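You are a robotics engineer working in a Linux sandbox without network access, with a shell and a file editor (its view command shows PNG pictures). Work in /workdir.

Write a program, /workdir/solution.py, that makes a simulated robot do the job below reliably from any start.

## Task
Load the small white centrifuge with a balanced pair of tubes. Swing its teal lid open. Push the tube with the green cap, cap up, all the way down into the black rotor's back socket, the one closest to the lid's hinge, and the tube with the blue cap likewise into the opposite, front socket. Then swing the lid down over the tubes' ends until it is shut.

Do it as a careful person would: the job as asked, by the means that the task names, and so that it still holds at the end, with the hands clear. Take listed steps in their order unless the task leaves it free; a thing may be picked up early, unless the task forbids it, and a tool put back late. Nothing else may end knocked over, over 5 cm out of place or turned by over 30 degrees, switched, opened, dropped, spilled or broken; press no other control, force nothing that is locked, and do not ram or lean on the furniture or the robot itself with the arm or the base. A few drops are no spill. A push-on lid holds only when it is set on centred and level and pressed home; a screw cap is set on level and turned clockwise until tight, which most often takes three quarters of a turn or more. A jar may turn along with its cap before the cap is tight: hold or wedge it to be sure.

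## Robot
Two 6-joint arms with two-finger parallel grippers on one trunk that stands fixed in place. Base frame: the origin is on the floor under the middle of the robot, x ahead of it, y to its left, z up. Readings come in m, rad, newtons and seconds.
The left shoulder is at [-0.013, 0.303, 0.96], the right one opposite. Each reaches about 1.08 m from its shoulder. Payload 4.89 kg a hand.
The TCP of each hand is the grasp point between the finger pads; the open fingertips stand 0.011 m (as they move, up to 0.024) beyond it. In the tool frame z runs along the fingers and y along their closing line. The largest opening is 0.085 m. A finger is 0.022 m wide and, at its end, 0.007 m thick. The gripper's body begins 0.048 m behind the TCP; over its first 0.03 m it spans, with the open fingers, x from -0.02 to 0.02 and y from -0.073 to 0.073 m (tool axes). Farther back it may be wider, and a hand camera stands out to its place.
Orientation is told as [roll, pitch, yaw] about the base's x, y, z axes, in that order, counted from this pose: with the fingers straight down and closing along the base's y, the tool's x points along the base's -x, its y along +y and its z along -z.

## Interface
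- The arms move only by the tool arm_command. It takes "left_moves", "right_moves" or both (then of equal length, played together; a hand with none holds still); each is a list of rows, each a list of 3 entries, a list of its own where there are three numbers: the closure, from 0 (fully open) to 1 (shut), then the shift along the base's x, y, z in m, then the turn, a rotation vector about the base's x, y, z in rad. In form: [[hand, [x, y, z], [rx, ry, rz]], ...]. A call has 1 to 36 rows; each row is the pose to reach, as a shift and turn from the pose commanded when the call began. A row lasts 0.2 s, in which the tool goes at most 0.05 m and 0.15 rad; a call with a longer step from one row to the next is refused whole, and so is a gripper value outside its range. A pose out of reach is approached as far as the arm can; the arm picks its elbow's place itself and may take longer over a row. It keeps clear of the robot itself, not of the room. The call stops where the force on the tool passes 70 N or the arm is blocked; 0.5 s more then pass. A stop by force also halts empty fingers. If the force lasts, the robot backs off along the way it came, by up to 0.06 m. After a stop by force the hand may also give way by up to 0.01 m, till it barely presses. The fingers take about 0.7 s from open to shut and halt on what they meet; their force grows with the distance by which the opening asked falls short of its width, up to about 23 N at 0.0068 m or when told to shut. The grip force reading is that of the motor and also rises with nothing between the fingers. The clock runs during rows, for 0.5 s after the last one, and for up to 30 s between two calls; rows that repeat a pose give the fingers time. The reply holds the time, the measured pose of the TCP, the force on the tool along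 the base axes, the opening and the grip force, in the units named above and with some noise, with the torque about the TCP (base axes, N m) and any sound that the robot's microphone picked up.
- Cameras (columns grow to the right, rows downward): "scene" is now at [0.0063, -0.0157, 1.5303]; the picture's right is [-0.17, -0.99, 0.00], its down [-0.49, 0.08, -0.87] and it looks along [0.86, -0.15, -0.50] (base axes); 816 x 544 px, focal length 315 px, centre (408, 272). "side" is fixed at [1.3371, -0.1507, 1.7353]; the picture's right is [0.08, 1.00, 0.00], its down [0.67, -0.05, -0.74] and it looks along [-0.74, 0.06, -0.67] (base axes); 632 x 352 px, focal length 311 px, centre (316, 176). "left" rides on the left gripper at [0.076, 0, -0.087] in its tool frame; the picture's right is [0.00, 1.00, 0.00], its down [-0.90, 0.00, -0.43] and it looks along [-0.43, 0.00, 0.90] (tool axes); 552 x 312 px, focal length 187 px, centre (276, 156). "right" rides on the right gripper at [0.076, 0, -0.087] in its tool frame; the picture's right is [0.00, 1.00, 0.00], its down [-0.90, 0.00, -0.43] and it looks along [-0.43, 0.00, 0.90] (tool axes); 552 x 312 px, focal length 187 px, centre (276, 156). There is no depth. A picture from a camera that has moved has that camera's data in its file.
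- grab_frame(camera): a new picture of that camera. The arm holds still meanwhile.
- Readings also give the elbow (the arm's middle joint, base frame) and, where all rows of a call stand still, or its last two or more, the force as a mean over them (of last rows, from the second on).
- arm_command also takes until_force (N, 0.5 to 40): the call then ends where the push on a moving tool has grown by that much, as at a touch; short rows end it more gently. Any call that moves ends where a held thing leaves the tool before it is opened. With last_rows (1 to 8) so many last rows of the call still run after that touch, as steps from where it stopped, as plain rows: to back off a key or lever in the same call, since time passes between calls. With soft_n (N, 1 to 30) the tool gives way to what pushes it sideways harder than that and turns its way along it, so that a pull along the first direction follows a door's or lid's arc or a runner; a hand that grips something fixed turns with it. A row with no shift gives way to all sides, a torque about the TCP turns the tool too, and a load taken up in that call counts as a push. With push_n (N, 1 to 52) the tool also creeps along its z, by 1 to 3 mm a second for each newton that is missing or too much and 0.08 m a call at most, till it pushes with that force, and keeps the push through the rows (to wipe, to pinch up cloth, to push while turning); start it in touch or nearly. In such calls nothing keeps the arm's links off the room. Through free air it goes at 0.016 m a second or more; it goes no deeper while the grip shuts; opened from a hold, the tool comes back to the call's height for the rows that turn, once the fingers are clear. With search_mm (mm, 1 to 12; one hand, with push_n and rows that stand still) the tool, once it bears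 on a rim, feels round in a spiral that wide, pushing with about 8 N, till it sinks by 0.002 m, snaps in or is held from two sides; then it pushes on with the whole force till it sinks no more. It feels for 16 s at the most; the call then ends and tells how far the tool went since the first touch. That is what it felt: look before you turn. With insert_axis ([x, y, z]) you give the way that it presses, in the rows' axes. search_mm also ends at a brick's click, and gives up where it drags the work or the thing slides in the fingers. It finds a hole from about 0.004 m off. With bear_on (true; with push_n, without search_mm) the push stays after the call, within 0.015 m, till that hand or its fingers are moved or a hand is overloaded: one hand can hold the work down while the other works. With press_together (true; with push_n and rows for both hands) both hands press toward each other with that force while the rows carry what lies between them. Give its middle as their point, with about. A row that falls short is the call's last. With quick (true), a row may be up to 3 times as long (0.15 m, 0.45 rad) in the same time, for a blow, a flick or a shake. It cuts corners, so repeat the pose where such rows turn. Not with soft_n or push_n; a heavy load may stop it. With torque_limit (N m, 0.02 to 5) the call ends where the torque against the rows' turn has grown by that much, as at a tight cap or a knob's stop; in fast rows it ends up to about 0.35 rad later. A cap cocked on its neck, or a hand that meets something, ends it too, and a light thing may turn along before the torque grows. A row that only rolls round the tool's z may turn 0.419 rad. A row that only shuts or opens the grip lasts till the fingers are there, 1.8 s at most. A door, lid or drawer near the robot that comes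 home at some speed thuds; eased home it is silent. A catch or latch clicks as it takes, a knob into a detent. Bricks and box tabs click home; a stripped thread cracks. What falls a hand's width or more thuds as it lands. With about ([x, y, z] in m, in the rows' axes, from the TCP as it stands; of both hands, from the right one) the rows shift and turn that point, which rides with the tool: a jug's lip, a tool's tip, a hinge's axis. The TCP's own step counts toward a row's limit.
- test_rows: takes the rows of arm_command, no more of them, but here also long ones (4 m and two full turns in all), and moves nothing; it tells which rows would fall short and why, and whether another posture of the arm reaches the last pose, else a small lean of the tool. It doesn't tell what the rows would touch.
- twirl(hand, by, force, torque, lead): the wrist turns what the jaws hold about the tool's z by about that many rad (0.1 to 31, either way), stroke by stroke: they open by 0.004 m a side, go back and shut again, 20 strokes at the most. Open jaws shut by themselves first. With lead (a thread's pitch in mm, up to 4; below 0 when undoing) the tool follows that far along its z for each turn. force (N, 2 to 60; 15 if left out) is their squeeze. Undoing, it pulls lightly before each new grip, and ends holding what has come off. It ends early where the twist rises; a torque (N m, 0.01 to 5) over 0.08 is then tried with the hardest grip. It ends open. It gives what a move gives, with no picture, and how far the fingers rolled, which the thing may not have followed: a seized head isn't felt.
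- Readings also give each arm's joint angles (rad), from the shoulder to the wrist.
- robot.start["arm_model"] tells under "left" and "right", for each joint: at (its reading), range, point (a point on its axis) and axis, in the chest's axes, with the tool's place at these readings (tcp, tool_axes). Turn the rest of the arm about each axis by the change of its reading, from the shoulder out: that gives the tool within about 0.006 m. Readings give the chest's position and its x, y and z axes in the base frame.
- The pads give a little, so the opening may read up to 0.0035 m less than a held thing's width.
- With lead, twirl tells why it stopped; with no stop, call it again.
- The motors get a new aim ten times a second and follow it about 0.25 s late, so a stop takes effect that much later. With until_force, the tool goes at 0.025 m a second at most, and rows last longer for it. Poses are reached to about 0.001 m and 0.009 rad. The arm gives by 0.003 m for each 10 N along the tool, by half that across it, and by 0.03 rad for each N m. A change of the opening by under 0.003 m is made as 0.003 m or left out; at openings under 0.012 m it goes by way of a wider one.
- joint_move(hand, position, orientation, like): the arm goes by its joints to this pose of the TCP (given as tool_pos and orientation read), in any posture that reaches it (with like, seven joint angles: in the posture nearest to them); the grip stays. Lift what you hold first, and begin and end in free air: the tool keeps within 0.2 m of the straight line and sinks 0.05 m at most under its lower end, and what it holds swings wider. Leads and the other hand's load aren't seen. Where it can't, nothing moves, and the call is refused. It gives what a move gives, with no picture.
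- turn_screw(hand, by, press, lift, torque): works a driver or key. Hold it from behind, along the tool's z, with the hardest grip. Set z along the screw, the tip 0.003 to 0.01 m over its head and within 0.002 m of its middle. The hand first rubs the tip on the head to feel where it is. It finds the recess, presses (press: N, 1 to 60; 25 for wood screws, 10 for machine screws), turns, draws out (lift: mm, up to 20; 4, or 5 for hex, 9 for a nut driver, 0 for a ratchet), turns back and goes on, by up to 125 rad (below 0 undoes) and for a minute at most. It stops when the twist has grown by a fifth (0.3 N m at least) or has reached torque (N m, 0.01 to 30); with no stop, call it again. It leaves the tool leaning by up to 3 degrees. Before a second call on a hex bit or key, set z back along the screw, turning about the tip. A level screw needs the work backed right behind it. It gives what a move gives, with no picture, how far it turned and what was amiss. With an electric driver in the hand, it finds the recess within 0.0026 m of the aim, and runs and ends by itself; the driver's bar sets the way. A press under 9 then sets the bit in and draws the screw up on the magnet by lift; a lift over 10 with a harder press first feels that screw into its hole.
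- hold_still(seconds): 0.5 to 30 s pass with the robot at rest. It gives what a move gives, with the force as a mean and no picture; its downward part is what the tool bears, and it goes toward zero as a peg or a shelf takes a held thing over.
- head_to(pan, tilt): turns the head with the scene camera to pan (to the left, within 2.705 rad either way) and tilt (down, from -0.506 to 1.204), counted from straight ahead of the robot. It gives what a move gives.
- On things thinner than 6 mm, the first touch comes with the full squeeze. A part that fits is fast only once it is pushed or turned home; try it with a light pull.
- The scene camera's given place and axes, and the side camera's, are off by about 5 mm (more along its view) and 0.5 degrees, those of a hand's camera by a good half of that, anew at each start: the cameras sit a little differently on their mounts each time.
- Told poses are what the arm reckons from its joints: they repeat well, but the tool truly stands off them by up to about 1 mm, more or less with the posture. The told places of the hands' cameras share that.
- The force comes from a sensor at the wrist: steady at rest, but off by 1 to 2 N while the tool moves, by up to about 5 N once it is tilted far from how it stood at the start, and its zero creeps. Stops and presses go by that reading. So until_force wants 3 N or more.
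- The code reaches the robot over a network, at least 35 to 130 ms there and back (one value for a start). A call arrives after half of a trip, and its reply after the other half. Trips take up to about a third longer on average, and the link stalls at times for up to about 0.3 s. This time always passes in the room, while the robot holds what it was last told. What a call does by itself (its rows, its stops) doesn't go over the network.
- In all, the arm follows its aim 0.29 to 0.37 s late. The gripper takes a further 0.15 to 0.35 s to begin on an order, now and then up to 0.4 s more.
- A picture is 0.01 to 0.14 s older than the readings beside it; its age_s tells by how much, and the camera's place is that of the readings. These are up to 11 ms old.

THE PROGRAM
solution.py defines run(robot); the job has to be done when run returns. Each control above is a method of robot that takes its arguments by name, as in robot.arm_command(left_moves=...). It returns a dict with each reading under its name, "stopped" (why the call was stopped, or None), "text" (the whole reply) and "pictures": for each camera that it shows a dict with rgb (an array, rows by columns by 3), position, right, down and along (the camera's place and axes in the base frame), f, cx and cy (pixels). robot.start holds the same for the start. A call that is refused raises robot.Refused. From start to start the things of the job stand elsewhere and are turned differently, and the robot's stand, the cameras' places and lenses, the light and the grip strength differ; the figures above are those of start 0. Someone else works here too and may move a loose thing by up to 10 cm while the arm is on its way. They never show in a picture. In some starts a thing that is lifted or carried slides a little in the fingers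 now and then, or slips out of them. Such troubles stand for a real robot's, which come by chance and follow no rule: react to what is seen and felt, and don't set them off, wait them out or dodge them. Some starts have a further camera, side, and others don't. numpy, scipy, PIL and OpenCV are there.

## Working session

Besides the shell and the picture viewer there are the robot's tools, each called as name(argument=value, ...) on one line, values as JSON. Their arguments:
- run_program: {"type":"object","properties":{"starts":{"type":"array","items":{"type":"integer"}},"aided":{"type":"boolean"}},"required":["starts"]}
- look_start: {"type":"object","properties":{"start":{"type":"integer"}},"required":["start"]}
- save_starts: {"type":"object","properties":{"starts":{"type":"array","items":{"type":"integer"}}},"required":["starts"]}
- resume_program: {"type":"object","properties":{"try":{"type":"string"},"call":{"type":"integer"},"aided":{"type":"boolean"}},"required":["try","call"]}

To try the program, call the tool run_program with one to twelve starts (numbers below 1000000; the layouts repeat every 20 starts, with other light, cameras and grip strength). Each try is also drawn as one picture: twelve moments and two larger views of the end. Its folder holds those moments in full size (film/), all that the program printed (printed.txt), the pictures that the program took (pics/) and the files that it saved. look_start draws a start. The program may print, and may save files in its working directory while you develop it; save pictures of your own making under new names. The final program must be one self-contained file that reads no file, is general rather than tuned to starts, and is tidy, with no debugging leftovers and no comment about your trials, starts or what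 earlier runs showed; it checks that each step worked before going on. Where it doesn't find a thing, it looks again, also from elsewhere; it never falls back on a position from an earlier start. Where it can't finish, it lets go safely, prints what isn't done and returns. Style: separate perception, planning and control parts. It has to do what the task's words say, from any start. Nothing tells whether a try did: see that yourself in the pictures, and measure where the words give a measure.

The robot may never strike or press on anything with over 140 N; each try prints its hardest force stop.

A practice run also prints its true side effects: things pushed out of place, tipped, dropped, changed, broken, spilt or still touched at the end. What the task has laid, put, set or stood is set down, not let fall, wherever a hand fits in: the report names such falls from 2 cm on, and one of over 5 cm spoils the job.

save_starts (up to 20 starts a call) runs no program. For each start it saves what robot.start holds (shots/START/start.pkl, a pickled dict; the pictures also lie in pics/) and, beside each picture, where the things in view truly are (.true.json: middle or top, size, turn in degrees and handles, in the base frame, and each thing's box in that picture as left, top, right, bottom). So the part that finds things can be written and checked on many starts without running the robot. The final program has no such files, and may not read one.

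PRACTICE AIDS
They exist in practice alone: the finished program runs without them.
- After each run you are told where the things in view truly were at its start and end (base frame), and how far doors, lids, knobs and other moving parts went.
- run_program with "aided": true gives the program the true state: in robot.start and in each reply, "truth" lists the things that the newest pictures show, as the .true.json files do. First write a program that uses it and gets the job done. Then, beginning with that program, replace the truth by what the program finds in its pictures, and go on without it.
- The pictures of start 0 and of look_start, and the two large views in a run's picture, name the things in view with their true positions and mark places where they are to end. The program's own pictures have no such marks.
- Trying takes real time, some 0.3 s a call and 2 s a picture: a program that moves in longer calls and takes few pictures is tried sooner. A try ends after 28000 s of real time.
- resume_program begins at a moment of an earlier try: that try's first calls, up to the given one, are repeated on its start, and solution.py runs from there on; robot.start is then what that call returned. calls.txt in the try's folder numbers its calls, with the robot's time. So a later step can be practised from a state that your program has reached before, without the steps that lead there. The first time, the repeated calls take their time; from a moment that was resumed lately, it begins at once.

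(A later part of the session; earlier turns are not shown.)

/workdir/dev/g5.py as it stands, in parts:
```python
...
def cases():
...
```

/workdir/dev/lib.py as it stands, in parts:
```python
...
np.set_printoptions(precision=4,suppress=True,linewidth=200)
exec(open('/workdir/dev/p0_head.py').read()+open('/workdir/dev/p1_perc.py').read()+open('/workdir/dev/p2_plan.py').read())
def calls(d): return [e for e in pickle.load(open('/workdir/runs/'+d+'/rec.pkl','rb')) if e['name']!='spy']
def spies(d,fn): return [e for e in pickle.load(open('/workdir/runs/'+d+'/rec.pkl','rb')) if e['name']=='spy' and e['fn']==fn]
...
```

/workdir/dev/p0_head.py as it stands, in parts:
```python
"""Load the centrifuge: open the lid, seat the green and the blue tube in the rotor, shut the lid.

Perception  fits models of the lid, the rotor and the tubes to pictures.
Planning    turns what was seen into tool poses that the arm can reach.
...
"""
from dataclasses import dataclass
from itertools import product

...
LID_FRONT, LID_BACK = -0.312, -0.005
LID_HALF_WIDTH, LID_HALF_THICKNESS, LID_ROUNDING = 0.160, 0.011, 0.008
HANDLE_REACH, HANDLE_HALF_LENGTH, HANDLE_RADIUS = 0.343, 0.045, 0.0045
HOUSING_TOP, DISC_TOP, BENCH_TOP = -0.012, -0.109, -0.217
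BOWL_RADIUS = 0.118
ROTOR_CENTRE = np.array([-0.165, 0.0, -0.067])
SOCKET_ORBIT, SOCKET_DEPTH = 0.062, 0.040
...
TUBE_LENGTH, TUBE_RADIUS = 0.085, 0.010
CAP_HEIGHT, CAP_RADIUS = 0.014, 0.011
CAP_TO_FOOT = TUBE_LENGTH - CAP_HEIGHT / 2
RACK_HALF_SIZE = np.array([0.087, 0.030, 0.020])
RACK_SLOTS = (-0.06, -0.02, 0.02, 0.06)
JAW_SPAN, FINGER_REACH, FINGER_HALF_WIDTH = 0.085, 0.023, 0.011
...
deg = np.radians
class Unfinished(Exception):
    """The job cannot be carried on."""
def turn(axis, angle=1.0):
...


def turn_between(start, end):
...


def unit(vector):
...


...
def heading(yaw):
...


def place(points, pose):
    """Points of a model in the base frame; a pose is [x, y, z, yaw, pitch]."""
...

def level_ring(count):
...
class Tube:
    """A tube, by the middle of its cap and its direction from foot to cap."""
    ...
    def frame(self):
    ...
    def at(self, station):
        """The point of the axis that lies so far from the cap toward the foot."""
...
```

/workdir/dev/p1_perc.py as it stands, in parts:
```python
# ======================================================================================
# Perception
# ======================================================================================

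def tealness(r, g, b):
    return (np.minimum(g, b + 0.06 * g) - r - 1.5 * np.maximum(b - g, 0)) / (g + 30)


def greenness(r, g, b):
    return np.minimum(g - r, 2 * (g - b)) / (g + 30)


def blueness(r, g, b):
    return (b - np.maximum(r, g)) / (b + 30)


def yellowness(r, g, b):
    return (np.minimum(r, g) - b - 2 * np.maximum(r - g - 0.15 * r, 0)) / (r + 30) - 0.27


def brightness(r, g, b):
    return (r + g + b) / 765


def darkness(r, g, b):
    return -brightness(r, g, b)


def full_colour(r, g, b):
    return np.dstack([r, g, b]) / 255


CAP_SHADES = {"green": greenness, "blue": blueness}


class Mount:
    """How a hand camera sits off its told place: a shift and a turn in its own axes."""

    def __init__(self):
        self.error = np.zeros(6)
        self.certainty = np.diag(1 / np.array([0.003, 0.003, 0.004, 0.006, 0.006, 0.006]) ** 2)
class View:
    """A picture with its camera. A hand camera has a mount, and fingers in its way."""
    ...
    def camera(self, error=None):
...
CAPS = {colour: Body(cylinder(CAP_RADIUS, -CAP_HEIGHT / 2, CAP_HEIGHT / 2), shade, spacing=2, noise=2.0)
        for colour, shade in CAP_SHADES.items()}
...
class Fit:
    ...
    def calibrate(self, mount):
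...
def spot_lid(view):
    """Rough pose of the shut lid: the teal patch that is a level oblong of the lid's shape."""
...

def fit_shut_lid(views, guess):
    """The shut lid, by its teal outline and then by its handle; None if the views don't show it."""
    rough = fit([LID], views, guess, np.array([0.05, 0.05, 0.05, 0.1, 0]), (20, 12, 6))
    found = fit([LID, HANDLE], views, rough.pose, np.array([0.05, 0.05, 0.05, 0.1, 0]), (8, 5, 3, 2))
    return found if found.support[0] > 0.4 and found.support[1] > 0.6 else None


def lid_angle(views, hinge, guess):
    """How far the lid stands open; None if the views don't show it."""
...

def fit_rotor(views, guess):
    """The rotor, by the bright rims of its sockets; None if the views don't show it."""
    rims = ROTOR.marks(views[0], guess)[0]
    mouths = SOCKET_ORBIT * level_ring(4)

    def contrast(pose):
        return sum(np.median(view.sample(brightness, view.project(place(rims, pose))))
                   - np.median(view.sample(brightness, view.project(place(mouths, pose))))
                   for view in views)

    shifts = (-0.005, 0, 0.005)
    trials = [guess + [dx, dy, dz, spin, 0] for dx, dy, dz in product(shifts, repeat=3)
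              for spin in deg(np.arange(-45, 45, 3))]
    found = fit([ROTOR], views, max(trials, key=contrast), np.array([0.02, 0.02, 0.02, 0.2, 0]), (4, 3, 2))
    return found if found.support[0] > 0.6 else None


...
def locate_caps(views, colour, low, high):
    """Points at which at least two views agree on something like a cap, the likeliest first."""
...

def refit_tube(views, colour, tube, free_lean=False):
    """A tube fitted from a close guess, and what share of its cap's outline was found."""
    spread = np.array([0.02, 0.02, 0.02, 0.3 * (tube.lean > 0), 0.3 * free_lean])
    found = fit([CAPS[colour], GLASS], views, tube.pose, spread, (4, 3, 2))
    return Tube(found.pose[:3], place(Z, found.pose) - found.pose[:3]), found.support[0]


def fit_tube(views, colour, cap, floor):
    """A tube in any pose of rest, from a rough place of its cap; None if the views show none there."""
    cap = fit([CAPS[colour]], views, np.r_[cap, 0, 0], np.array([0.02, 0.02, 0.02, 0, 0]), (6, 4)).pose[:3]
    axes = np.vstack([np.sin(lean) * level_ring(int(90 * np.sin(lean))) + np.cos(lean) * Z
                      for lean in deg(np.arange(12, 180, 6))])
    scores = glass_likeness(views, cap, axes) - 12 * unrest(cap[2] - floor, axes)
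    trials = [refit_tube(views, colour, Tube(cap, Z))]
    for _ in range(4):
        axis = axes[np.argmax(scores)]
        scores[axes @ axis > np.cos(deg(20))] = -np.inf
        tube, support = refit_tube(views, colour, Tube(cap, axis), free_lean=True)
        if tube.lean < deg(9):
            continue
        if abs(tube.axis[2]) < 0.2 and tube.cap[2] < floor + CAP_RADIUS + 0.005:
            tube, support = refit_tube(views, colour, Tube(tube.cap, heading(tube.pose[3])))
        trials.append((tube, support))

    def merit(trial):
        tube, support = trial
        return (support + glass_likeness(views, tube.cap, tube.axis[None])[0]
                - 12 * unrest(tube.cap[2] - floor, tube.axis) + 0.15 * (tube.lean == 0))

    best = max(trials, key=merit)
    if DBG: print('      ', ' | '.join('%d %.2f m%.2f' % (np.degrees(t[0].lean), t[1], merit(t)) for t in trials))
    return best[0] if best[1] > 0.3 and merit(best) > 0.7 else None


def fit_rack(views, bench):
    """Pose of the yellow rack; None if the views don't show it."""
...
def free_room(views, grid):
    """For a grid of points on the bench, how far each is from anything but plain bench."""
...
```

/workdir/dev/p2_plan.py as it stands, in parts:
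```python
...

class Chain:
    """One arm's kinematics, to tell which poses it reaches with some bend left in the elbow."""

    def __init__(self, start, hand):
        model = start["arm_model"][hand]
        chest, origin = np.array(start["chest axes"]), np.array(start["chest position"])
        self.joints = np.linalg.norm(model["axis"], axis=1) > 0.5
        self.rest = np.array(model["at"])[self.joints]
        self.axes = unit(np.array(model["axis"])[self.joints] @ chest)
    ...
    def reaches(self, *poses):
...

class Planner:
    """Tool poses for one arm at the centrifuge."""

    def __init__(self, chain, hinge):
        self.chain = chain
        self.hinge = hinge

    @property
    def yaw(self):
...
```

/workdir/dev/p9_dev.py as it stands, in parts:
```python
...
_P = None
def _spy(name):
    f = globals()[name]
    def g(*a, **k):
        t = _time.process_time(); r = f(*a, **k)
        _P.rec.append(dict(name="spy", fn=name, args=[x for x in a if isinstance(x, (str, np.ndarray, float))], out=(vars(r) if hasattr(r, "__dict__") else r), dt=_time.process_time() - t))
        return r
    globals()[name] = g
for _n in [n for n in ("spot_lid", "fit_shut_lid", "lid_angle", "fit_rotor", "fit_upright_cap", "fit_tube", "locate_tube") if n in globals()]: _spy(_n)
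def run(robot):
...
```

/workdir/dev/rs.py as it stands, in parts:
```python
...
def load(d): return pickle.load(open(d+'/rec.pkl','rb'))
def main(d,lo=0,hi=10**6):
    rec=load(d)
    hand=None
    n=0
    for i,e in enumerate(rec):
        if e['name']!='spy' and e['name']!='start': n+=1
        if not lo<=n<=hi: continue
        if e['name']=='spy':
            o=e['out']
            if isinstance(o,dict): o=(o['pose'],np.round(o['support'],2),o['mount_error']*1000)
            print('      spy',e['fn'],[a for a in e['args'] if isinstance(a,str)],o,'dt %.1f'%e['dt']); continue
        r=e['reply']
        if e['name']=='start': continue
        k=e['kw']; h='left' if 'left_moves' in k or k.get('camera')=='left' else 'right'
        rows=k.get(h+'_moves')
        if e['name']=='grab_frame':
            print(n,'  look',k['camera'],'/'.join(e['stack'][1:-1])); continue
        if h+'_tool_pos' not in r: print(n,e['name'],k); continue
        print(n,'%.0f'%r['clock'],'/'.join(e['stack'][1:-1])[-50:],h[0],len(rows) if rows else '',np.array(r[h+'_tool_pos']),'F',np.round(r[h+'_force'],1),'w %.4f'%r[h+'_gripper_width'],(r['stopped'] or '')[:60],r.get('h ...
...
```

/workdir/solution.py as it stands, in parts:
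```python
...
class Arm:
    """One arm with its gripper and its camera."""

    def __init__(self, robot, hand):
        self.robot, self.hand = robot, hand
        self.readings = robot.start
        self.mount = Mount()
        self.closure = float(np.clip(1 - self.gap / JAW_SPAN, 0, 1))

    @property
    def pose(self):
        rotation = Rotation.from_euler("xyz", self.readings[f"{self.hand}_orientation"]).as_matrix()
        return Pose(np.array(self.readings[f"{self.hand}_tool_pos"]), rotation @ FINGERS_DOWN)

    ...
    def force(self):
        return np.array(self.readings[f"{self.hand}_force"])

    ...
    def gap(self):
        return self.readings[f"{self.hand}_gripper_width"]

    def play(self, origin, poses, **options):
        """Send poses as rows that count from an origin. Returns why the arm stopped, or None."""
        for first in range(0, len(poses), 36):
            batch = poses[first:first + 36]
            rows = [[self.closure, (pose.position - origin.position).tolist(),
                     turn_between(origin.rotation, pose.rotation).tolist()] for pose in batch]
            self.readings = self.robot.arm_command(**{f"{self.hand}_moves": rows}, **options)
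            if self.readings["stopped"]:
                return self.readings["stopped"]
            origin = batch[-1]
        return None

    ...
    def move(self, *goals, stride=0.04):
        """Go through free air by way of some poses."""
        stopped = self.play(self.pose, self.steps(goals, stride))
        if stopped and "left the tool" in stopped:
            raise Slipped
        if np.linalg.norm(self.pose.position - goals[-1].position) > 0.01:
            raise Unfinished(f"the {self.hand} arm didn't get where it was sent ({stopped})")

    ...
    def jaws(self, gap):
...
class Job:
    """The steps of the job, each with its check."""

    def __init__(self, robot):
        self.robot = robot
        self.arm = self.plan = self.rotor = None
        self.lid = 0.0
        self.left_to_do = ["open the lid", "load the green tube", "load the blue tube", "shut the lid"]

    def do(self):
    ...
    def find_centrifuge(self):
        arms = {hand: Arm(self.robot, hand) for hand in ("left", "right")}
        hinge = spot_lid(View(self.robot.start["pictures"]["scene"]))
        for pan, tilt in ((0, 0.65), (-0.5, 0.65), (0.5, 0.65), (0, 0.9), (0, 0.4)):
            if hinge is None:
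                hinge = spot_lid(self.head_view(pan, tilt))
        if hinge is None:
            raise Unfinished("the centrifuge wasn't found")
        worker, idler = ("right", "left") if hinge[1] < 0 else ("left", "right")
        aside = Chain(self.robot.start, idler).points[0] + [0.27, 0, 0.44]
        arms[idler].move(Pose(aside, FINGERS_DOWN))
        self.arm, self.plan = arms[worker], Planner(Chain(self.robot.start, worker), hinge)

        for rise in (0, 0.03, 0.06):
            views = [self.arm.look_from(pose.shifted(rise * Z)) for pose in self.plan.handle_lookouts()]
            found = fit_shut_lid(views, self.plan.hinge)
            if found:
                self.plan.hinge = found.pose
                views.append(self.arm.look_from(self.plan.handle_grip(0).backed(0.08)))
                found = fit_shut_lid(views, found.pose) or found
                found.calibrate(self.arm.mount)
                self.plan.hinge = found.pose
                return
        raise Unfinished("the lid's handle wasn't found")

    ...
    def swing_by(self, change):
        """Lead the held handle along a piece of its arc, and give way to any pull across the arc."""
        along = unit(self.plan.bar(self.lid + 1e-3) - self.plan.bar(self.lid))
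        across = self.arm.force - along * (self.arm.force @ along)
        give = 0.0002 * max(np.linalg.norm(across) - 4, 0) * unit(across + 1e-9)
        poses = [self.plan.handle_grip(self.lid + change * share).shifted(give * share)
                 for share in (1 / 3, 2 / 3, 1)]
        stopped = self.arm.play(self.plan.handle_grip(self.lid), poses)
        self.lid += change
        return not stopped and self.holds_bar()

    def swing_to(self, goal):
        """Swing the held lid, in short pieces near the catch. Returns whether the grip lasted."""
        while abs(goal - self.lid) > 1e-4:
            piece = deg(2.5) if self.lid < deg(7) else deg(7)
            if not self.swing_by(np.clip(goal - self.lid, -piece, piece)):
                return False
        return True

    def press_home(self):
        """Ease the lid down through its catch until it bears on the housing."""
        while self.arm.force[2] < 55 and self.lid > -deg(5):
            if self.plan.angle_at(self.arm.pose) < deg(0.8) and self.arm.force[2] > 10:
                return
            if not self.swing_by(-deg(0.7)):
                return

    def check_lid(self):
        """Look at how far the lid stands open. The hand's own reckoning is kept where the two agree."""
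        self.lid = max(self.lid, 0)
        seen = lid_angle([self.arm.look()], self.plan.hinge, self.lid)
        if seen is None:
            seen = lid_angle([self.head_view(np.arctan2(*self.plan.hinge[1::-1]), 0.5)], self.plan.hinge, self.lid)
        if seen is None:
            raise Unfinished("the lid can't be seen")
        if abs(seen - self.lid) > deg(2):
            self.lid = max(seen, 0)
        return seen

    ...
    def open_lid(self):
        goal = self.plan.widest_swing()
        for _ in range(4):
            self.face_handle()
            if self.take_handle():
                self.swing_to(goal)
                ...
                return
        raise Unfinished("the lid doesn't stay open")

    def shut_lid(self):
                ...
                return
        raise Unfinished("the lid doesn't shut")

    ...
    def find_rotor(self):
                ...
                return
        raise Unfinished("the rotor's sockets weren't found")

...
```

```bash
cd /workdir/dev; python3 - <<'EOF'
s=open('p1_perc.py').read()
s=s.replace("        if tube.lean < deg(9):\n","        if tube.lean < deg(12):\n")
s=s.replace('''    if DBG: print('      ', ' | '.join('%d %.2f m%.2f' % (np.degrees(t[0].lean), t[1], merit(t)) for t in trials))
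    return best[0] if best[1] > 0.3 and merit(best) > 0.7 else None
''','''    return best[0], merit(best)
''')
s=s.replace('''"""A tube in any pose of rest, from a rough place of its cap; None if the views show none there."""''','''"""A tube in any pose of rest, from a rough place of its cap, and the fit's merit from 0 to 2."""''')
open('p1_perc.py','w').write(s)

old=open('old_p2.py').read()
chain=old[old.index('class Chain:'):old.index('class Planner:')]
s='''# ======================================================================================
# Planning
# ======================================================================================

FINGERS_DOWN = np.diag([-1.0, 1.0, -1.0])
LEAST_ELBOW_BEND = 0.35
BAR_DEPTH = 0.005
WIDEST_SWING = deg(88)
STEEPEST_TILT = deg(56)
FRONT_STRIP = 0.2


@dataclass
class Pose:
    position: np.ndarray
    rotation: np.ndarray

    def shifted(self, shift):
        return Pose(self.position + shift, self.rotation)

    def backed(self, distance):
        return self.shifted(-distance * self.rotation[:, 2])

    def raised_to(self, height):
        return self.shifted(max(height - self.position[2], 0) * Z)

    def carries(self, points):
        return points @ self.rotation.T + self.position


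def tool(tilt=0.0, yaw=0.0, roll=0.0):
    """Fingers tilted from straight down toward a heading, and rolled about their own axis."""
    return turn(Z, yaw) @ turn(Y, -tilt) @ FINGERS_DOWN @ turn(Z, roll)


def swing_and_roll(rotation):
    """An orientation as the shortest swing of the fingers from straight down, and a roll about them."""
    way = rotation[:, 2]
    swing = unit(np.cross(-Z, way) + 1e-12) * np.arccos(np.clip(-way[2], -1, 1))
    rolled = FINGERS_DOWN @ turn(-swing) @ rotation
    return np.r_[swing, np.arctan2(rolled[1, 0], rolled[0, 0])]


def way_between(start, goal, stride):
    """Poses along a straight way. The wrist never rolls through its back, where its range ends."""
    first, last = swing_and_roll(start.rotation), swing_and_roll(goal.rotation)
    shift = goal.position - start.position
    count = int(max(np.linalg.norm(shift) / stride, np.linalg.norm(last - first) / 0.115)) + 1
    return [Pose(start.position + shift * k / count, turn(angles[:3]) @ FINGERS_DOWN @ turn(Z, angles[3]))
            for k, angles in enumerate(np.linspace(first, last, count + 1)) if k]


@lru_cache
def hand_shape(gap):
    """Points on the outside of the gripper and its camera, in the tool's frame."""
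    pad, tip = gap / 2, FINGER_REACH
    outline = np.array([(-0.26, 0.055, 0.055), (-0.17, 0.042, 0.042), (-0.095, 0.038, 0.04),
                        (-0.08, 0.02, 0.066), (-0.07, 0.02, 0.066), (tip - 0.047, 0.014, pad + 0.032),
                        (tip - 0.02, 0.011, pad + 0.0145), (tip - 0.017, 0.011, pad + 0.008),
                        (tip, 0.011, pad + 0.007)])
    points = list(product((0.05, 0.08, 0.105), (-0.024, 0, 0.024), (-0.125, -0.076)))
    for z in np.r_[outline[:, 0], np.arange(-0.23, -0.1, 0.03), np.arange(-0.06, tip, 0.011)]:
        thick, wide = (np.interp(z, outline[:, 0], outline[:, i]) for i in (1, 2))
        inner = pad if z > -0.048 else wide / 3
        points += product((-thick, 0, thick), (-wide, -inner, inner, wide), [z])
    return np.array(points)


@dataclass
class Block:
    middle: np.ndarray
    half_size: np.ndarray
    rotation: np.ndarray

    def distance(self, points):
        beyond = np.abs((points - self.middle) @ self.rotation) - self.half_size
        return np.linalg.norm(np.maximum(beyond, 0), axis=-1) + np.minimum(beyond.max(axis=-1), 0)


def tube_block(tube):
    half_size = np.array([CAP_RADIUS, CAP_RADIUS, TUBE_LENGTH / 2])
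    return Block(tube.at(CAP_TO_FOOT - TUBE_LENGTH / 2), half_size, tube.frame)


@dataclass
class Grip:
    """A way to take a tube. The slant is the fingers' tilt when the tube is held upright."""
    tube: Tube
    pose: Pose
    gap: float
    slant: float

    @property
    def can_stand(self):
        return abs(self.slant) < STEEPEST_TILT

    @property
    def approach(self):
        return self.pose.backed(0.035).shifted(0.02 * Z)

    def moved(self, cap, lean, yaw):
        """The same grip with the tube elsewhere, leaning in the plane between the pads."""
        rotation = tool(self.slant - lean, yaw)
        change = rotation @ self.pose.rotation.T
        pose = Pose(cap + change @ (self.pose.position - self.tube.cap), rotation)
        return Grip(Tube(cap, change @ self.tube.axis), pose, self.gap, self.slant)


'''+chain+'''class Scene:
    """What is known of the centrifuge and of the things round it."""

    def __init__(self, hinge):
        self.hinge = hinge
        self.lid = 0.0
        self.rotor = np.r_[self.point(ROTOR_CENTRE), self.yaw, 0]
        self.rack = None
        self.in_bowl = {}

    @property
    def yaw(self):
        return self.hinge[3]

    def point(self, local):
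        return place(local, self.hinge)

    def local(self, points):
        return (points - self.hinge[:3]) @ turn(Z, self.yaw)

    def level(self, local_height):
        return self.hinge[2] + local_height

    def bar(self, angle):
        return self.point(turn(Y, angle) @ (-HANDLE_REACH * X))

    def off_centre(self, points):
        return np.linalg.norm((points - self.rotor[:3])[..., :2], axis=-1)

    def floor(self, points):
        """The height of what lies under some points: the rotor's disc, the housing or the bench."""
        housed = np.all(np.abs(self.local(points) - ROTOR_CENTRE)[..., :2] < 0.15, axis=-1)
        in_bowl = self.off_centre(points) < BOWL_RADIUS + 0.003
        return self.level(np.where(in_bowl, DISC_TOP, np.where(housed, HOUSING_TOP, BENCH_TOP)))

    def seat(self, colour, spin=None):
        """Where a tube's cap is when the tube is all the way down in its socket."""
        out = heading(self.rotor[3] if spin is None else spin) * (1 if colour == "green" else -1)
        return self.rotor[:3] + SOCKET_ORBIT * out + (CAP_TO_FOOT - SOCKET_DEPTH) * Z

    def in_socket(self, colour, slack):
        """Whether a tube was seen upright in its socket, at most so far from all the way down."""
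        tube = self.in_bowl.get(colour)
        if tube is None or tube.lean > 0:
            return False
        miss = tube.cap - self.seat(colour)
        return np.linalg.norm(miss[:2]) < 0.009 and abs(miss[2]) < slack

    def fixed_clearance(self, points):
        """How far points are from the centrifuge, save for the disc that is the floor of its bowl."""
        local = self.local(points)

        def block(middle, half_size, rotation=np.eye(3)):
            return Block(np.array(middle), np.array(half_size), rotation).distance(local)

        swing, spin = turn(Y, self.lid), turn(Z, self.rotor[3] - self.yaw)
        centre = self.local(self.rotor[:3])
        housing = block([-0.165, 0, HOUSING_TOP - 0.11], [0.155, 0.16, 0.11])
        console = block([-0.365, 0, -0.16], [0.046, 0.16, 0.06])
        parts = [np.maximum(housing, BOWL_RADIUS - self.off_centre(points)),
                 np.maximum(console, (local - [-0.36, 0, -0.138]) @ [-0.62, 0, 0.78]),
                 block([-0.372, 0, -0.148], [0.03, 0.1, 0.02], turn(Y, -0.67)),
                 block(swing @ [-0.175, 0, 0], [0.175, LID_HALF_WIDTH, LID_HALF_THICKNESS], swing),
                 block(centre - 0.01 * Z, [0.011, 0.011, 0.028])]
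        parts += [block(centre + SOCKET_ORBIT * spin @ out - 0.025 * Z, [0.018, 0.018, 0.025], spin)
                  for out in level_ring(4)]
        return np.min(parts, axis=0)

    def clearance(self, points, target):
        """How far points are from everything known but the floor and the tube that is being handled."""
        tubes, blocks = list(self.in_bowl.values()), []
        if self.rack is not None:
            blocks.append(Block(self.rack[:3] + RACK_HALF_SIZE[2] * Z, RACK_HALF_SIZE, turn(Z, self.rack[3])))
            tubes += [Tube(place([slot, 0, CAP_TO_FOOT + 0.005], self.rack), Z) for slot in RACK_SLOTS]
        blocks += [tube_block(tube) for tube in tubes if np.linalg.norm(tube.cap - target.cap) > 0.018]
        return np.min([self.fixed_clearance(points)] + [block.distance(points) for block in blocks], axis=0)

    def could_be_cap(self, point):
        """Whether a point is free and within the work space, unlike green keys and mirror images."""
        local = self.local(point)
        return (-0.85 < local[0] < 0 and abs(local[1]) < 0.4 and point[2] > self.floor(point) - 0.005
                and self.fixed_clearance(point) > 0.002)

    def bench_grid(self):
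        """Points on the bench in front of the centrifuge."""
        xs, ys = np.meshgrid(np.arange(-0.8, -0.41, 0.005), np.arange(-FRONT_STRIP, FRONT_STRIP, 0.005))
        return self.point(np.dstack([xs, ys, np.full_like(xs, BENCH_TOP)]))


class Planner:
    """Tool poses for one arm in the scene."""

    def __init__(self, chain, scene):
        self.chain, self.scene = chain, scene

    @property
    def side(self):
        """1 if the arm comes from the centrifuge's right, -1 if from its left."""
        return 1 if self.scene.local(self.chain.points[0])[1] < 0 else -1

    @property
    def travel_height(self):
        """A height of the hand at which a hanging tube clears the housing."""
        return self.scene.level(HOUSING_TOP) + CAP_TO_FOOT + 0.03

    def tilted(self, tilt, roll=0.0):
        return tool(tilt, self.scene.yaw, self.side * roll)

    def gate(self, rotation):
        """A pose in front of the housing, from which the ways to the lid, rotor and bench are free."""
        return Pose(self.scene.point([LID_FRONT - 0.1, 0, 0.17]), rotation)

    def route(self, start, goal):
        """Straight up, across at the travel height, and straight down."""
        clear = start.raised_to(self.travel_height - 0.06)
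        turned = Pose(start.position, goal.rotation).raised_to(self.travel_height)
        over = goal.raised_to(self.travel_height)
        return [clear, turned, over, goal] if self.chain.reaches(turned) else \\
            [start.raised_to(self.travel_height), over, goal]

    # ---- the lid

    def handle_grip(self, angle):
        """The jaws round the handle's bar. The hand stays nearly level, so the bar turns in them."""
        dip = np.interp(angle, [0, deg(75)], deg([30, 3]))
        level = tool(np.pi / 2, self.side * deg(15), self.side * np.pi / 2)
        return Pose(self.scene.bar(angle), turn(Z, self.scene.yaw) @ turn(Y, dip) @ level).backed(BAR_DEPTH)

    def handle_gap(self):
        """With the lid up, the lower finger has only the slot between bar and lid to open into."""
        return np.interp(self.scene.lid, deg([0, 40]), [0.034, 0.024])

    def angle_at(self, pose):
        """The lid's angle when a hand at this pose holds the bar."""
        local = self.scene.local(pose.backed(-BAR_DEPTH).position)
        return np.arctan2(local[2], -local[0])

    def widest_swing(self):
        angles = np.arange(WIDEST_SWING, 0, -deg(1))
        return next((angle for angle in angles if self.chain.reaches(self.handle_grip(angle))), 0.0)

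    def handle_lookouts(self):
        """Views of the shut lid from three sides, which also bring out the error of the camera's mount."""
        return [Pose(self.scene.bar(0), self.tilted(deg(tilt), deg(roll))).backed(distance)
                for tilt, roll, distance in ((35, -80, 0.11), (12, 0, 0.15), (35, 80, 0.11))]

    def lid_lookouts(self):
        near = self.handle_grip(self.scene.lid).backed(0.09)
        return [near.backed(0.04).shifted(0.08 * Z), near]

    # ---- views of the rotor and the bench

    def least_tilt(self, position, first, rolls=(0,)):
        """The tilt of the fingers, from a first choice on, with which the arm gets to a position."""
        for tilt in np.arange(first, deg(46), deg(2.5)):
            if self.chain.reaches(*(Pose(position, self.tilted(tilt, roll)) for roll in rolls)):
                return tilt
        raise Unfinished("a place that the job needs is out of reach")

    def lookouts(self, position, rolls):
        tilt = self.least_tilt(position, deg(5), deg(rolls))
        return [Pose(position, self.tilted(tilt, roll)) for roll in deg(rolls)]

    def rotor_lookouts(self, rise):
        return self.lookouts(self.scene.point(ROTOR_CENTRE + [-0.01, 0, 0.11 + rise]), (-100, 0, 100))

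    def bench_lookouts(self):
        spots = ((-0.6, 0.06), (-0.52, -0.07), (-0.47, 0.1), (-0.62, -0.1))
        return [Pose(self.scene.point([x, y, 0.16]), self.tilted(0)) for x, y in spots]

    def close_lookouts(self, cap):
        """Views of a cap from three sides, as low as the things round it allow."""
        local = np.clip(self.scene.local(cap), [-1, -0.14, BENCH_TOP + 0.07], [0, 0.14, 0])
        for rise in np.arange(0.08, 0.3, 0.02):
            poses = self.lookouts(self.scene.point(local + rise * Z), (80, 0, -80))
            points = np.vstack([pose.carries(hand_shape(JAW_SPAN)) for pose in poses])
            if self.scene.fixed_clearance(points).min() > 0.025:
                break
        return poses

    # ---- grips on a tube

    def socket_tilt(self, colour):
        return self.least_tilt(np.r_[self.scene.seat(colour)[:2], self.travel_height], deg(15))

    def room_for(self, grip, target):
        """The least clearance of the open hand at a grip and on its way there."""
        poses = [grip.pose, grip.pose.backed(0.018), grip.approach]
        poses += [grip.approach.shifted(rise * Z) for rise in (0.03, 0.07)]
        points = np.vstack([pose.carries(hand_shape(grip.gap)) for pose in poses])
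        if np.any(points[:, 2] < self.scene.floor(target.cap) - 0.004):
            return -1.0
        return self.scene.clearance(points, target).min()

    def awkwardness(self, grip):
        """Grows with the hand's tilt and roll, and with how much of it leaves the free strip of bench."""
        angles = swing_and_roll(grip.pose.rotation)
        if np.linalg.norm(angles[:3]) > STEEPEST_TILT or abs(angles[3]) > deg(155):
            return np.inf
        local = self.scene.local(grip.pose.carries(hand_shape(grip.gap)))
        astray = np.mean((np.abs(local[:, 1]) > FRONT_STRIP) & (local[:, 2] < 0))
        return 0.3 * np.linalg.norm(angles[:3]) + 0.1 * abs(angles[3]) + 3 * astray

    def choose(self, options, target):
        """Of some grips, each with a cost of its own, the best that is clear and in reach; or None."""
        costs = [cost + self.awkwardness(grip) for grip, cost in options]
        best, best_cost = None, np.inf
        for index in np.argsort(costs):
            if costs[index] >= best_cost:
                break
            grip = options[index][0]
            room = self.room_for(grip, target)
            cost = costs[index] + 100 * max(0.012 - room, 0)
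            poses = grip.pose, grip.approach.raised_to(self.travel_height), grip.pose.raised_to(self.travel_height)
            if room > 0 and cost < best_cost and self.chain.reaches(*poses):
                best, best_cost = grip, cost
        return best

    def grip_for(self, tube, socket_tilt):
        """A grip fit for the socket if there is one, else one to stand the tube up with, else any."""
        options = []
        for about in np.linspace(0, 2 * np.pi, 36, False):
            if tube.lean == 0:
                pose = Pose(tube.cap, tool(socket_tilt, about))
                options += [(Grip(tube, pose, gap, socket_tilt), cost) for gap, cost in ((0.042, 0), (0.032, 0.3))]
            for slant, sign in product(deg([15, 30, 45, 55, 70, 90, 110, 135]), (1, -1)):
                rotation = tube.frame @ tool(sign * slant, about)
                if -rotation[2, 2] < np.cos(STEEPEST_TILT):
                    continue
                inset = (0.009 - FINGER_HALF_WIDTH * abs(np.cos(slant))) / np.sin(slant)
                depth = FINGER_REACH - max(inset, 0) if slant > deg(40) else 0.008
                stations = (0.008,) if slant < STEEPEST_TILT else (0.0, 0.018, 0.035, 0.052, 0.068)
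                for station, (gap, cost) in product(stations, ((0.042, 2), (0.03, 2.3))):
                    grip = Grip(tube, Pose(tube.at(station), rotation).backed(depth), gap, sign * slant)
                    options.append((grip, cost + (not grip.can_stand) * (1.5 + 4 * abs(station - 0.035))))
        return self.choose(options, tube)

    def put_down(self, grip, spot):
        """The grip moved to a spot on the bench: standing the tube if it can, else laying it down."""
        if grip.can_stand:
            places = [grip.moved(spot + CAP_TO_FOOT * Z, 0, yaw) for yaw in np.linspace(0, 2 * np.pi, 24, False)]
        else:
            lean = np.sign(grip.slant) * np.pi / 2
            yaws = self.scene.yaw + deg([90, -90, 60, -60, 120, -120])
            places = [grip.moved(spot + CAP_RADIUS * Z + 0.035 * np.sign(lean) * heading(yaw), lean, yaw)
                      for yaw in yaws]
        return self.choose([(moved, 0) for moved in places], grip.tube)


'''
open('p2_plan.py','w').write(s)
s=open('p0_head.py').read()
s=s.replace("from itertools import product","from functools import lru_cache\nfrom itertools import product")
open('p0_head.py','w').write(s)
EOF
cat > p3_ctrl.py <<'EOF'
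# ======================================================================================
# Control
# ======================================================================================

class Slipped(Exception):
    """The tube has left the jaws."""


class Arm:
    """One arm with its gripper and its camera."""

    def __init__(self, robot, hand):
        self.robot, self.hand = robot, hand
        self.readings = robot.start
        self.mount = Mount()
        self.closure = float(np.clip(1 - self.gap / JAW_SPAN, 0, 1))
        self.holds_tube = False

    @property
    def pose(self):
        rotation = Rotation.from_euler("xyz", self.readings[f"{self.hand}_orientation"]).as_matrix()
        return Pose(np.array(self.readings[f"{self.hand}_tool_pos"]), rotation @ FINGERS_DOWN)

    @property
    def force(self):
        return np.array(self.readings[f"{self.hand}_force"])

    @property
    def gap(self):
        return self.readings[f"{self.hand}_gripper_width"]

    def play(self, origin, poses, **options):
        """Send poses as rows that count from an origin. Returns why the arm stopped, or None."""
        for first in range(0, len(poses), 36):
            batch = poses[first:first + 36]
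            rows = [[self.closure, (pose.position - origin.position).tolist(),
                     turn_between(origin.rotation, pose.rotation).tolist()] for pose in batch]
            self.readings = self.robot.arm_command(**{f"{self.hand}_moves": rows}, **options)
            if self.holds_tube and self.gap < 1.4 * TUBE_RADIUS:
                self.holds_tube = False
                raise Slipped
            if self.readings["stopped"]:
                return self.readings["stopped"]
            origin = batch[-1]
        return None

    def steps(self, goals, stride):
        poses = [self.pose]
        for goal in goals:
            poses += way_between(poses[-1], goal, stride)
        return poses[1:] + poses[-1:]

    def move(self, *goals, stride=0.045):
        """Go through free air by way of some poses."""
        for _ in range(2):
            stopped = self.play(self.pose, self.steps(goals, stride))
            miss = np.linalg.norm(self.pose.position - goals[-1].position)
            if miss < 0.01:
                return
            if stopped or miss > 0.05:
                break
            goals = goals[-1:]
        raise Unfinished(f"the {self.hand} arm didn't get where it was sent ({stopped})")

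    def feel(self, *goals, force):
        """Go slowly by way of some poses, until something pushes back. Returns whether it did."""
        return bool(self.play(self.pose, self.steps(goals, 0.005), until_force=force))

    def open(self, gap):
        self.holds_tube = False
        self.closure = float(1 - gap / JAW_SPAN)
        self.play(self.pose, [self.pose] * 2)

    def close(self):
        self.open(0)

    def look(self):
        picture = self.robot.grab_frame(camera=self.hand)["pictures"][self.hand]
        return View(picture, self.mount, self.gap)

    def look_from(self, *goals):
        self.move(*goals)
        return self.look()


class Job:
    """The steps of the job, each with its check."""

    def __init__(self, robot):
        self.robot = robot
        self.arm = self.scene = self.plan = self.free_spots = None
        self.pushed = set()
        self.is_open = self.is_shut = False

    def do(self):
        self.find_centrifuge()
        self.open_lid()
        self.load_tubes()
        self.shut_lid()
        self.let_go()

    def left_to_do(self):
        steps = [] if self.is_open else ["open the lid"]
        steps += [f"load the {colour} tube" for colour in CAPS if not self.is_loaded(colour)]
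        return steps + ([] if self.is_shut else ["shut the lid"])

    def let_go(self):
        """Set down what the hand holds, open it and take it clear."""
        if self.arm is None:
            return
        with suppress(Slipped):
            if self.arm.holds_tube:
                self.arm.feel(self.arm.pose.shifted(-0.35 * Z), force=4)
        self.arm.open(max(self.arm.gap, self.plan.handle_gap() + 0.01 * (self.arm.gap > 0.014)))
        clear = self.arm.pose.backed(0.04)
        self.arm.feel(clear, force=15)
        self.arm.move(clear.raised_to(self.plan.travel_height + 0.05))

    def head_view(self, pan, tilt):
        self.robot.head_to(pan=float(pan), tilt=float(tilt))
        return View(self.robot.grab_frame(camera="scene")["pictures"]["scene"])

    def look_round(self, poses):
        views = [self.arm.look_from(*self.plan.route(self.arm.pose, poses[0]))]
        return views + [self.arm.look_from(pose) for pose in poses[1:]]

    # ---- the centrifuge and its lid

    def find_centrifuge(self):
        hinge = spot_lid(View(self.robot.start["pictures"]["scene"]))
        for pan, tilt in ((0, 0.65), (-0.5, 0.65), (0.5, 0.65), (0, 0.9), (0, 0.4)):
            if hinge is None:
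                hinge = spot_lid(self.head_view(pan, tilt))
        if hinge is None:
            raise Unfinished("the centrifuge wasn't found")
        worker, idler = ("right", "left") if hinge[1] < 0 else ("left", "right")
        aside = Chain(self.robot.start, idler).points[0] + [0.27, 0, 0.44]
        Arm(self.robot, idler).move(Pose(aside, FINGERS_DOWN))
        self.arm, self.scene = Arm(self.robot, worker), Scene(hinge)
        self.plan = Planner(Chain(self.robot.start, worker), self.scene)

        for rise in (0, 0.03, 0.06):
            views = [self.arm.look_from(pose.shifted(rise * Z)) for pose in self.plan.handle_lookouts()]
            found = fit_shut_lid(views, hinge)
            if found:
                found.calibrate(self.arm.mount)
                self.scene = self.plan.scene = Scene(found.pose)
                return
        raise Unfinished("the lid's handle wasn't found")

    def holds_bar(self):
        return 0.006 < self.arm.gap < 0.014

    def take_handle(self):
        grip = self.plan.handle_grip(self.scene.lid)
        self.arm.open(self.plan.handle_gap())
        self.arm.move(grip.backed(0.09), grip.backed(0.04))
        self.arm.feel(grip, force=8)
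        self.arm.close()
        return self.holds_bar()

    def leave_handle(self):
        self.arm.open(self.plan.handle_gap())
        self.arm.move(self.arm.pose.backed(0.09), stride=0.02)

    def swing_by(self, change):
        """Lead the held handle along a piece of its arc, and give way to any pull across the arc."""
        angle = self.scene.lid
        along = unit(self.scene.bar(angle + 1e-3) - self.scene.bar(angle))
        across = self.arm.force - along * (self.arm.force @ along)
        give = 0.0002 * max(np.linalg.norm(across) - 4, 0) * unit(across + 1e-9)
        poses = [self.plan.handle_grip(angle + change * share).shifted(give * share)
                 for share in (1 / 3, 2 / 3, 1)]
        stopped = self.arm.play(self.plan.handle_grip(angle), poses)
        self.scene.lid += change
        return not stopped and self.holds_bar()

    def swing_to(self, goal):
        """Swing the held lid, in short pieces near the catch. Returns whether the grip lasted."""
        while abs(goal - self.scene.lid) > 1e-4:
            piece = deg(2.5) if self.scene.lid < deg(7) else deg(7)
            if not self.swing_by(np.clip(goal - self.scene.lid, -piece, piece)):
                return False
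        return True

    def press_home(self):
        """Ease the lid down through its catch until it bears on the housing."""
        while self.arm.force[2] < 55 and self.scene.lid > -deg(5):
            if self.plan.angle_at(self.arm.pose) < deg(0.8) and self.arm.force[2] > 10:
                return
            if not self.swing_by(-deg(0.7)):
                return

    def check_lid(self):
        """Look at how far the lid stands open. The hand's own reckoning is kept where the two agree."""
        scene = self.scene
        scene.lid = max(scene.lid, 0)
        seen = lid_angle([self.arm.look_from(pose) for pose in self.plan.lid_lookouts()], scene.hinge, scene.lid)
        if seen is None:
            self.arm.move(self.plan.gate(self.arm.pose.rotation))
            seen = lid_angle([self.head_view(np.arctan2(*scene.hinge[1::-1]), 0.5)], scene.hinge, scene.lid)
        if seen is None:
            raise Unfinished("the lid can't be seen")
        if abs(seen - scene.lid) > deg(2):
            scene.lid = max(seen, 0)
        return seen

    def open_lid(self):
        goal = self.plan.widest_swing()
        for _ in range(4):
            if self.take_handle():
                self.swing_to(goal)
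                self.scene.lid = self.plan.angle_at(self.arm.pose)
            self.leave_handle()
            if self.check_lid() > goal - deg(5):
                self.is_open = True
                self.arm.move(self.plan.gate(self.plan.tilted(deg(30))))
                return
        raise Unfinished("the lid doesn't stay open")

    def shut_lid(self):
        self.arm.move(self.plan.gate(self.arm.pose.rotation), self.plan.gate(self.plan.lid_lookouts()[0].rotation))
        self.check_lid()
        for _ in range(4):
            if self.take_handle():
                if self.swing_to(min(self.scene.lid, deg(2))):
                    self.press_home()
                self.scene.lid = self.plan.angle_at(self.arm.pose)
            self.leave_handle()
            if self.check_lid() < deg(0.8):
                self.is_shut = True
                return
        raise Unfinished("the lid doesn't shut")

    # ---- finding the rotor and the tubes

    def tube_in(self, views, colour, least_merit, within):
        """The likeliest tube of a colour that some close views show at a place that passes a test."""
        scene = self.scene
        caps = locate_caps(views, colour, scene.level(BENCH_TOP), scene.level(0.09))
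        fits = [fit_tube(views, colour, cap, scene.floor(cap)) for cap in caps
                if within(cap) and scene.could_be_cap(cap)]
        fits = [(tube, merit) for tube, merit in fits if merit > least_merit and scene.could_be_cap(tube.cap)]
        return max(fits, key=lambda pair: pair[1])[0] if fits else None

    def inspect_rotor(self):
        """See how the rotor is turned, and which tubes are in or on the housing."""
        scene = self.scene
        self.arm.open(JAW_SPAN)
        for rise in (0, 0.03, 0.06):
            views = self.look_round(self.plan.rotor_lookouts(rise))
            found = fit_rotor(views, scene.rotor)
            if found:
                found.calibrate(self.arm.mount)
                scene.rotor = found.pose
                tubes = {colour: self.tube_in(views, colour, 0.7, lambda cap: scene.off_centre(cap) < 0.22)
                         for colour in CAPS}
                scene.in_bowl = {colour: tube for colour, tube in tubes.items() if tube}
                return
        raise Unfinished("the rotor's sockets weren't found")

    def search_bench(self, colour):
        """Look over the bench from more and more places, and closely at whatever may be the tube."""
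        scene, views, checked = self.scene, [], []
        self.arm.open(JAW_SPAN)
        for pose in self.plan.bench_lookouts():
            views += self.look_round([pose])
            if len(views) < 2:
                continue
            for cap in locate_caps(views, colour, scene.level(BENCH_TOP), scene.level(-0.08)):
                if not scene.could_be_cap(cap) or any(np.linalg.norm(cap - old) < 0.015 for old in checked):
                    continue
                checked.append(cap)
                close = self.look_round(self.plan.close_lookouts(cap))
                tube = self.tube_in(close, colour, 1.0, lambda point: np.linalg.norm(point - cap) < 0.13)
                if tube:
                    scene.rack = fit_rack(views[-1:] + close, scene.level(BENCH_TOP))
                    grid = scene.bench_grid()
                    room = free_room(views, grid)
                    self.free_spots = grid.reshape(-1, 3)[np.argsort(-room.ravel())[:400:20]]
                    return tube
        return None

    # ---- handling the tubes

    def pick(self, grip, colour):
        """Take a tube, after a last look from close by. Returns the grip as made, or None."""
        arm = self.arm
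        high = grip.approach.raised_to(self.scene.level(BENCH_TOP) + 0.16)
        arm.open(grip.gap)
        arm.move(*self.plan.route(arm.pose, high.raised_to(self.scene.floor(high.position) + 0.125)))
        if not arm.feel(grip.approach, force=6):
            tube, support = refit_tube([arm.look()], colour, grip.tube, hold_height=True)
            shift = tube.cap - grip.tube.cap
            if support > 0.3 and np.linalg.norm(shift) < 0.006:
                arm.feel(grip.pose.backed(0.018), grip.pose, force=5)
                if np.linalg.norm(arm.pose.position - grip.pose.position) < 0.007:
                    arm.close()
                    arm.holds_tube = abs(arm.gap - 0.021) < 0.004
                    if arm.holds_tube:
                        return Grip(grip.tube, arm.pose, grip.gap, grip.slant)
        self.release(grip)
        return None

    def release(self, grip):
        self.arm.open(grip.gap)
        self.arm.move(Grip(grip.tube, self.arm.pose, grip.gap, grip.slant).approach, stride=0.012)
        self.arm.move(self.arm.pose.raised_to(self.plan.travel_height - 0.06))

    def insert(self, grip, colour):
        """Carry the held tube over and lower it into its socket, trying round about if it meets the rim."""
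        arm, scene = self.arm, self.scene
        seated = grip.moved(scene.seat(colour), 0, scene.yaw).pose
        above = (SOCKET_DEPTH + 0.02) * Z
        arm.move(*self.plan.route(arm.pose, seated.shifted(above)))
        for offset in np.vstack([np.zeros(3), 0.004 * level_ring(4), 0.008 * level_ring(6)]):
            aim = seated.shifted(offset)
            if offset.any():
                arm.move(arm.pose.shifted(0.01 * Z), aim.raised_to(arm.pose.position[2] + 0.01), stride=0.01)
            arm.feel(aim.shifted(-0.012 * Z), force=6)
            if arm.pose.position[2] - seated.position[2] < SOCKET_DEPTH - 0.012:
                return True
        return False

    def push_home(self, colour):
        """Push the held tube to the bottom of its socket, and turn the rotor back if it has spun."""
        arm, scene = self.arm, self.scene
        arm.feel(arm.pose.shifted(-0.04 * Z), force=15)
        self.pushed.add(colour)
        if abs(scene.rotor[3] - scene.yaw) > deg(8):
            start = arm.pose.shifted(0.002 * Z)
            arm.feel(*(start.shifted(scene.seat(colour, spin) - scene.seat(colour))
                       for spin in np.linspace(scene.rotor[3], scene.yaw, 6)), force=8)

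    def set_down(self, grip):
        """Put the held tube on a free spot of the bench."""
        arm = self.arm
        goal = next(filter(None, (self.plan.put_down(grip, spot) for spot in self.free_spots)), None)
        if goal is None:
            raise Unfinished("there is no room on the bench to set a tube down")
        arm.move(*self.plan.route(arm.pose, goal.pose.shifted(0.04 * Z)))
        arm.feel(goal.pose.shifted(-0.015 * Z), force=4)
        return goal

    def advance(self, tube, colour):
        """Bring a tube one step on: into its socket, or from a fall toward standing upright."""
        in_socket = self.scene.in_socket(colour, SOCKET_DEPTH)
        tilt = self.plan.socket_tilt(colour)
        grip = self.plan.grip_for(tube, tilt)
        if grip is None:
            raise Unfinished(f"the {colour} tube lies where the hand can't take it")
        grip = self.pick(grip, colour)
        if grip is None:
            return
        if in_socket or (tube.lean == 0 and grip.slant == tilt and self.insert(grip, colour)):
            self.push_home(colour)
        else:
            grip = self.set_down(grip)
        self.release(grip)

    def is_loaded(self, colour):
        return colour in self.pushed and self.scene.in_socket(colour, 0.004)

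    def load_tubes(self):
        """Look at the rotor and take the next step, until it shows both tubes pushed home."""
        for _ in range(16):
            self.inspect_rotor()
            colour = next((colour for colour in CAPS if not self.is_loaded(colour)), None)
            if colour is None:
                return
            self.pushed.discard(colour)
            tube = self.scene.in_bowl.get(colour) or self.search_bench(colour)
            if tube:
                with suppress(Slipped):
                    self.advance(tube, colour)
        raise Unfinished("a tube wasn't found, or doesn't stay in its socket")


def run(robot):
    job = Job(robot)
    try:
        job.do()
    except (Unfinished, robot.Refused) as trouble:
        with suppress(Unfinished, robot.Refused):
            job.let_go()
        print(f"Stopped: {trouble}. Not done: {', '.join(job.left_to_do()) or 'nothing'}.")
EOF
python3 - <<'EOF'
s=open('/workdir/dev/p0_head.py').read()
s=s.replace("from dataclasses import dataclass","from contextlib import suppress\nfrom dataclasses import dataclass")
open('/workdir/dev/p0_head.py','w').write(s)
s=open('/workdir/dev/p1_perc.py').read()
s=s.replace('''def refit_tube(views, colour, tube, free_lean=False):''','''def refit_tube(views, colour, tube, free_lean=False, hold_height=False):''')
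s=s.replace("spread = np.array([0.02, 0.02, 0.02, 0.3 * (tube.lean > 0), 0.3 * free_lean])","spread = np.array([0.02, 0.02, 0.02 * (not hold_height), 0.3 * (tube.lean > 0), 0.3 * free_lean])")
open('/workdir/dev/p1_perc.py','w').write(s)
s=open('/workdir/dev/p9_dev.py').read()
s=s.replace('("spot_lid", "fit_shut_lid", "lid_angle", "fit_rotor", "fit_upright_cap", "fit_tube", "locate_tube")','("spot_lid", "fit_shut_lid", "lid_angle", "fit_rotor", "fit_tube", "fit_rack")')
s=s.replace('''        _P.rec.append(dict(name="spy", fn=name, args=[x for x in a if isinstance(x, (str, np.ndarray, float))], out=(vars(r) if hasattr(r, "__dict__") else r), dt=''','''        if name == "refit_tube" and not k.get("hold_height"): return r
        _P.rec.append(dict(name="spy", fn=name, args=[x for x in a if isinstance(x, (str, np.ndarray, float))], out=_plain(r), dt=''')
s=s.replace('"fit_tube", "fit_rack")','"fit_tube", "fit_rack", "refit_tube")')
s=s.replace('''def _spy(name):''','''def _plain(r):
    if isinstance(r, tuple): return tuple(map(_plain, r))
    return {k: _plain(v) for k, v in vars(r).items()} if hasattr(r, "__dict__") else r
def _spym(cls, name):
    f = getattr(cls, name)
    def g(*a, **k):
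        t = _time.process_time(); r = f(*a, **k)
        _P.rec.append(dict(name="spy", fn=name, args=[], out=_plain(r), dt=_time.process_time() - t))
        return r
    setattr(cls, name, g)
for _n in ("grip_for", "put_down", "nudge_for"):
    if hasattr(Planner, _n): _spym(Planner, _n)
def _spy(name):''')
open('/workdir/dev/p9_dev.py','w').write(s)
s=open('/workdir/dev/rs.py').read()
s=s.replace('''            if isinstance(o,dict): o=(o['pose'],np.round(o['support'],2),o['mount_error']*1000)
''','''            o=short(o)
''').replace('def main(','''def short(o):
    if isinstance(o,tuple): return ' '.join(str(short(x)) for x in o)
    if isinstance(o,float): return round(o,3)
    if not isinstance(o,dict): return o
    if 'support' in o: return '%s %s %s'%(o['pose'],np.round(o['support'],2),np.round(o['mount_error']*1000,1))
    if 'axis' in o: return 'cap %s axis %s'%(o['cap'],np.round(o['axis'],2))
    if 'slant' in o: return 'at %s z %s x %s gap %.3f slant %.0f'%(o['pose']['position'],np.round(o['pose']['rotation'][:,2],2),np.round(o['pose']['rotation'][:,0],2),o['gap'],np.degrees(o['slant']))
    return o
def main(''')
open('/workdir/dev/rs.py','w').write(s)
EOF
cat > g7.py <<'EOF'
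from g5 import *
import time
for d,c,vs,cen,tilt,yaw in cases():
    st=calls(d)[0]['reply']; sc=Scene(spies(d,'fit_shut_lid')[-1]['out']['pose']); sc.lid=deg(86); sc.rotor=spies(d,'fit_rotor')[0]['out']['pose']
    pl=Planner(Chain(st,'right'),sc)
    caps=[p for p in locate_caps(vs,c,0.74,1.04) if sc.could_be_cap(p)]
    t,m=fit_tube(vs,c,caps[0],sc.floor(caps[0])); sc.rack=fit_rack(vs,sc.level(BENCH_TOP))
    t0=time.time(); g=pl.grip_for(t,pl.socket_tilt(c))
    print(d[4:],c,len(caps),np.round(sc.local(t.cap),3),np.round(t.axis,2),'rack',sc.rack if sc.rack is None else np.round(sc.rack[:4],3),'%.1fs'%(time.time()-t0))
    if g:
        print('    slant %.0f gap %.3f z'%(np.degrees(g.slant),g.gap),np.round(g.pose.rotation[:,2],2),'x',np.round(g.pose.rotation[:,0],2),'room %.3f'%pl.room_for(g,t))
        p=pl.put_down(g,np.array([0.56,sc.hinge[1],sc.level(BENCH_TOP)]))
        if p: print('    put',p.pose.position,np.round(p.pose.rotation[:,2],2),np.round(p.tube.axis,2),'room %.3f'%pl.room_for(p,t))
EOF
python3 g7.py
```

```text
start16 green 1 [-0.192 -0.032 -0.097] [0.94 0.34 0.  ] rack [ 0.566 -0.129  0.74   1.58 ] 0.4s
start18 green 2 [-0.465 -0.009 -0.139] [0. 0. 1.] rack [ 0.379 -0.028  0.738  1.565] 0.1s
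    slant 28 gap 0.042 z [ 0.46  0.   -0.89] x [-0.89  0.   -0.46] room 0.037
    put [ 0.56   -0.0489  0.8163] [ 0.46  0.   -0.89] [0. 0. 1.] room 0.040
start18 blue 1 [-0.433  0.007 -0.206] [ 0.89 -0.45  0.  ] rack [ 0.38  -0.022  0.739  1.569] 0.1s
    slant 90 gap 0.042 z [ 0. -0. -1.] x [-0.89  0.45 -0.  ] room 0.016
    put [ 0.56   -0.0489  0.7633] [ 0.  0. -1.] [ 0.5  -0.87  0.  ] room 0.019
start19 green 1 [-0.109 -0.093 -0.096] [-0.6 -0.8 -0. ] rack None 0.5s
start21 green 1 [-0.261 -0.003 -0.056] [-1.   -0.07  0.  ] rack [0.468 0.012 0.737 1.572] 0.9s
    slant -70 gap 0.042 z [ 0.34  0.02 -0.94] x [-0.94 -0.06 -0.34] room 0.008
start21 blue 1 [-0.53  -0.005 -0.206] [-0.99  0.13  0.  ] rack [0.469 0.01  0.736 1.573] 0.1s
    slant -90 gap 0.042 z [-0.  0. -1.] x [-0.99  0.13  0.  ] room 0.012
    put [ 0.56   -0.0509  0.7628] [ 0.  0. -1.] [-0.5  -0.87  0.  ] room 0.013
start22 green 2 [-0.44  -0.096 -0.204] [1. 0. 0.] rack [ 0.469 -0.187  0.739  1.569] 0.1s
    slant 90 gap 0.042 z [ 0.  0. -1.] x [-1. -0. -0.] room 0.012
    put [ 0.56   -0.1506  0.7624] [ 0.  0. -1.] [ 0.5  -0.87  0.  ] room 0.011
start23 green 1 [-0.268 -0.025 -0.092] [-0.02 -0.99  0.1 ] rack None 0.5s
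start23 blue 1 [-0.557  0.018 -0.206] [0.16 0.99 0.  ] rack [ 0.342 -0.08   0.74   1.573] 0.1s
    slant 55 gap 0.042 z [-0.23 -0.54 -0.81] x [-0.03 -0.82  0.56] room 0.060
    put [ 0.5439 -0.1002  0.8204] [ 0.82  0.   -0.57] [0. 0. 1.] room 0.013
start24 green 2 [-0.213 -0.092 -0.096] [ 0.61 -0.79 -0.  ] rack [ 0.468 -0.181  0.737  1.58 ] 0.7s
```

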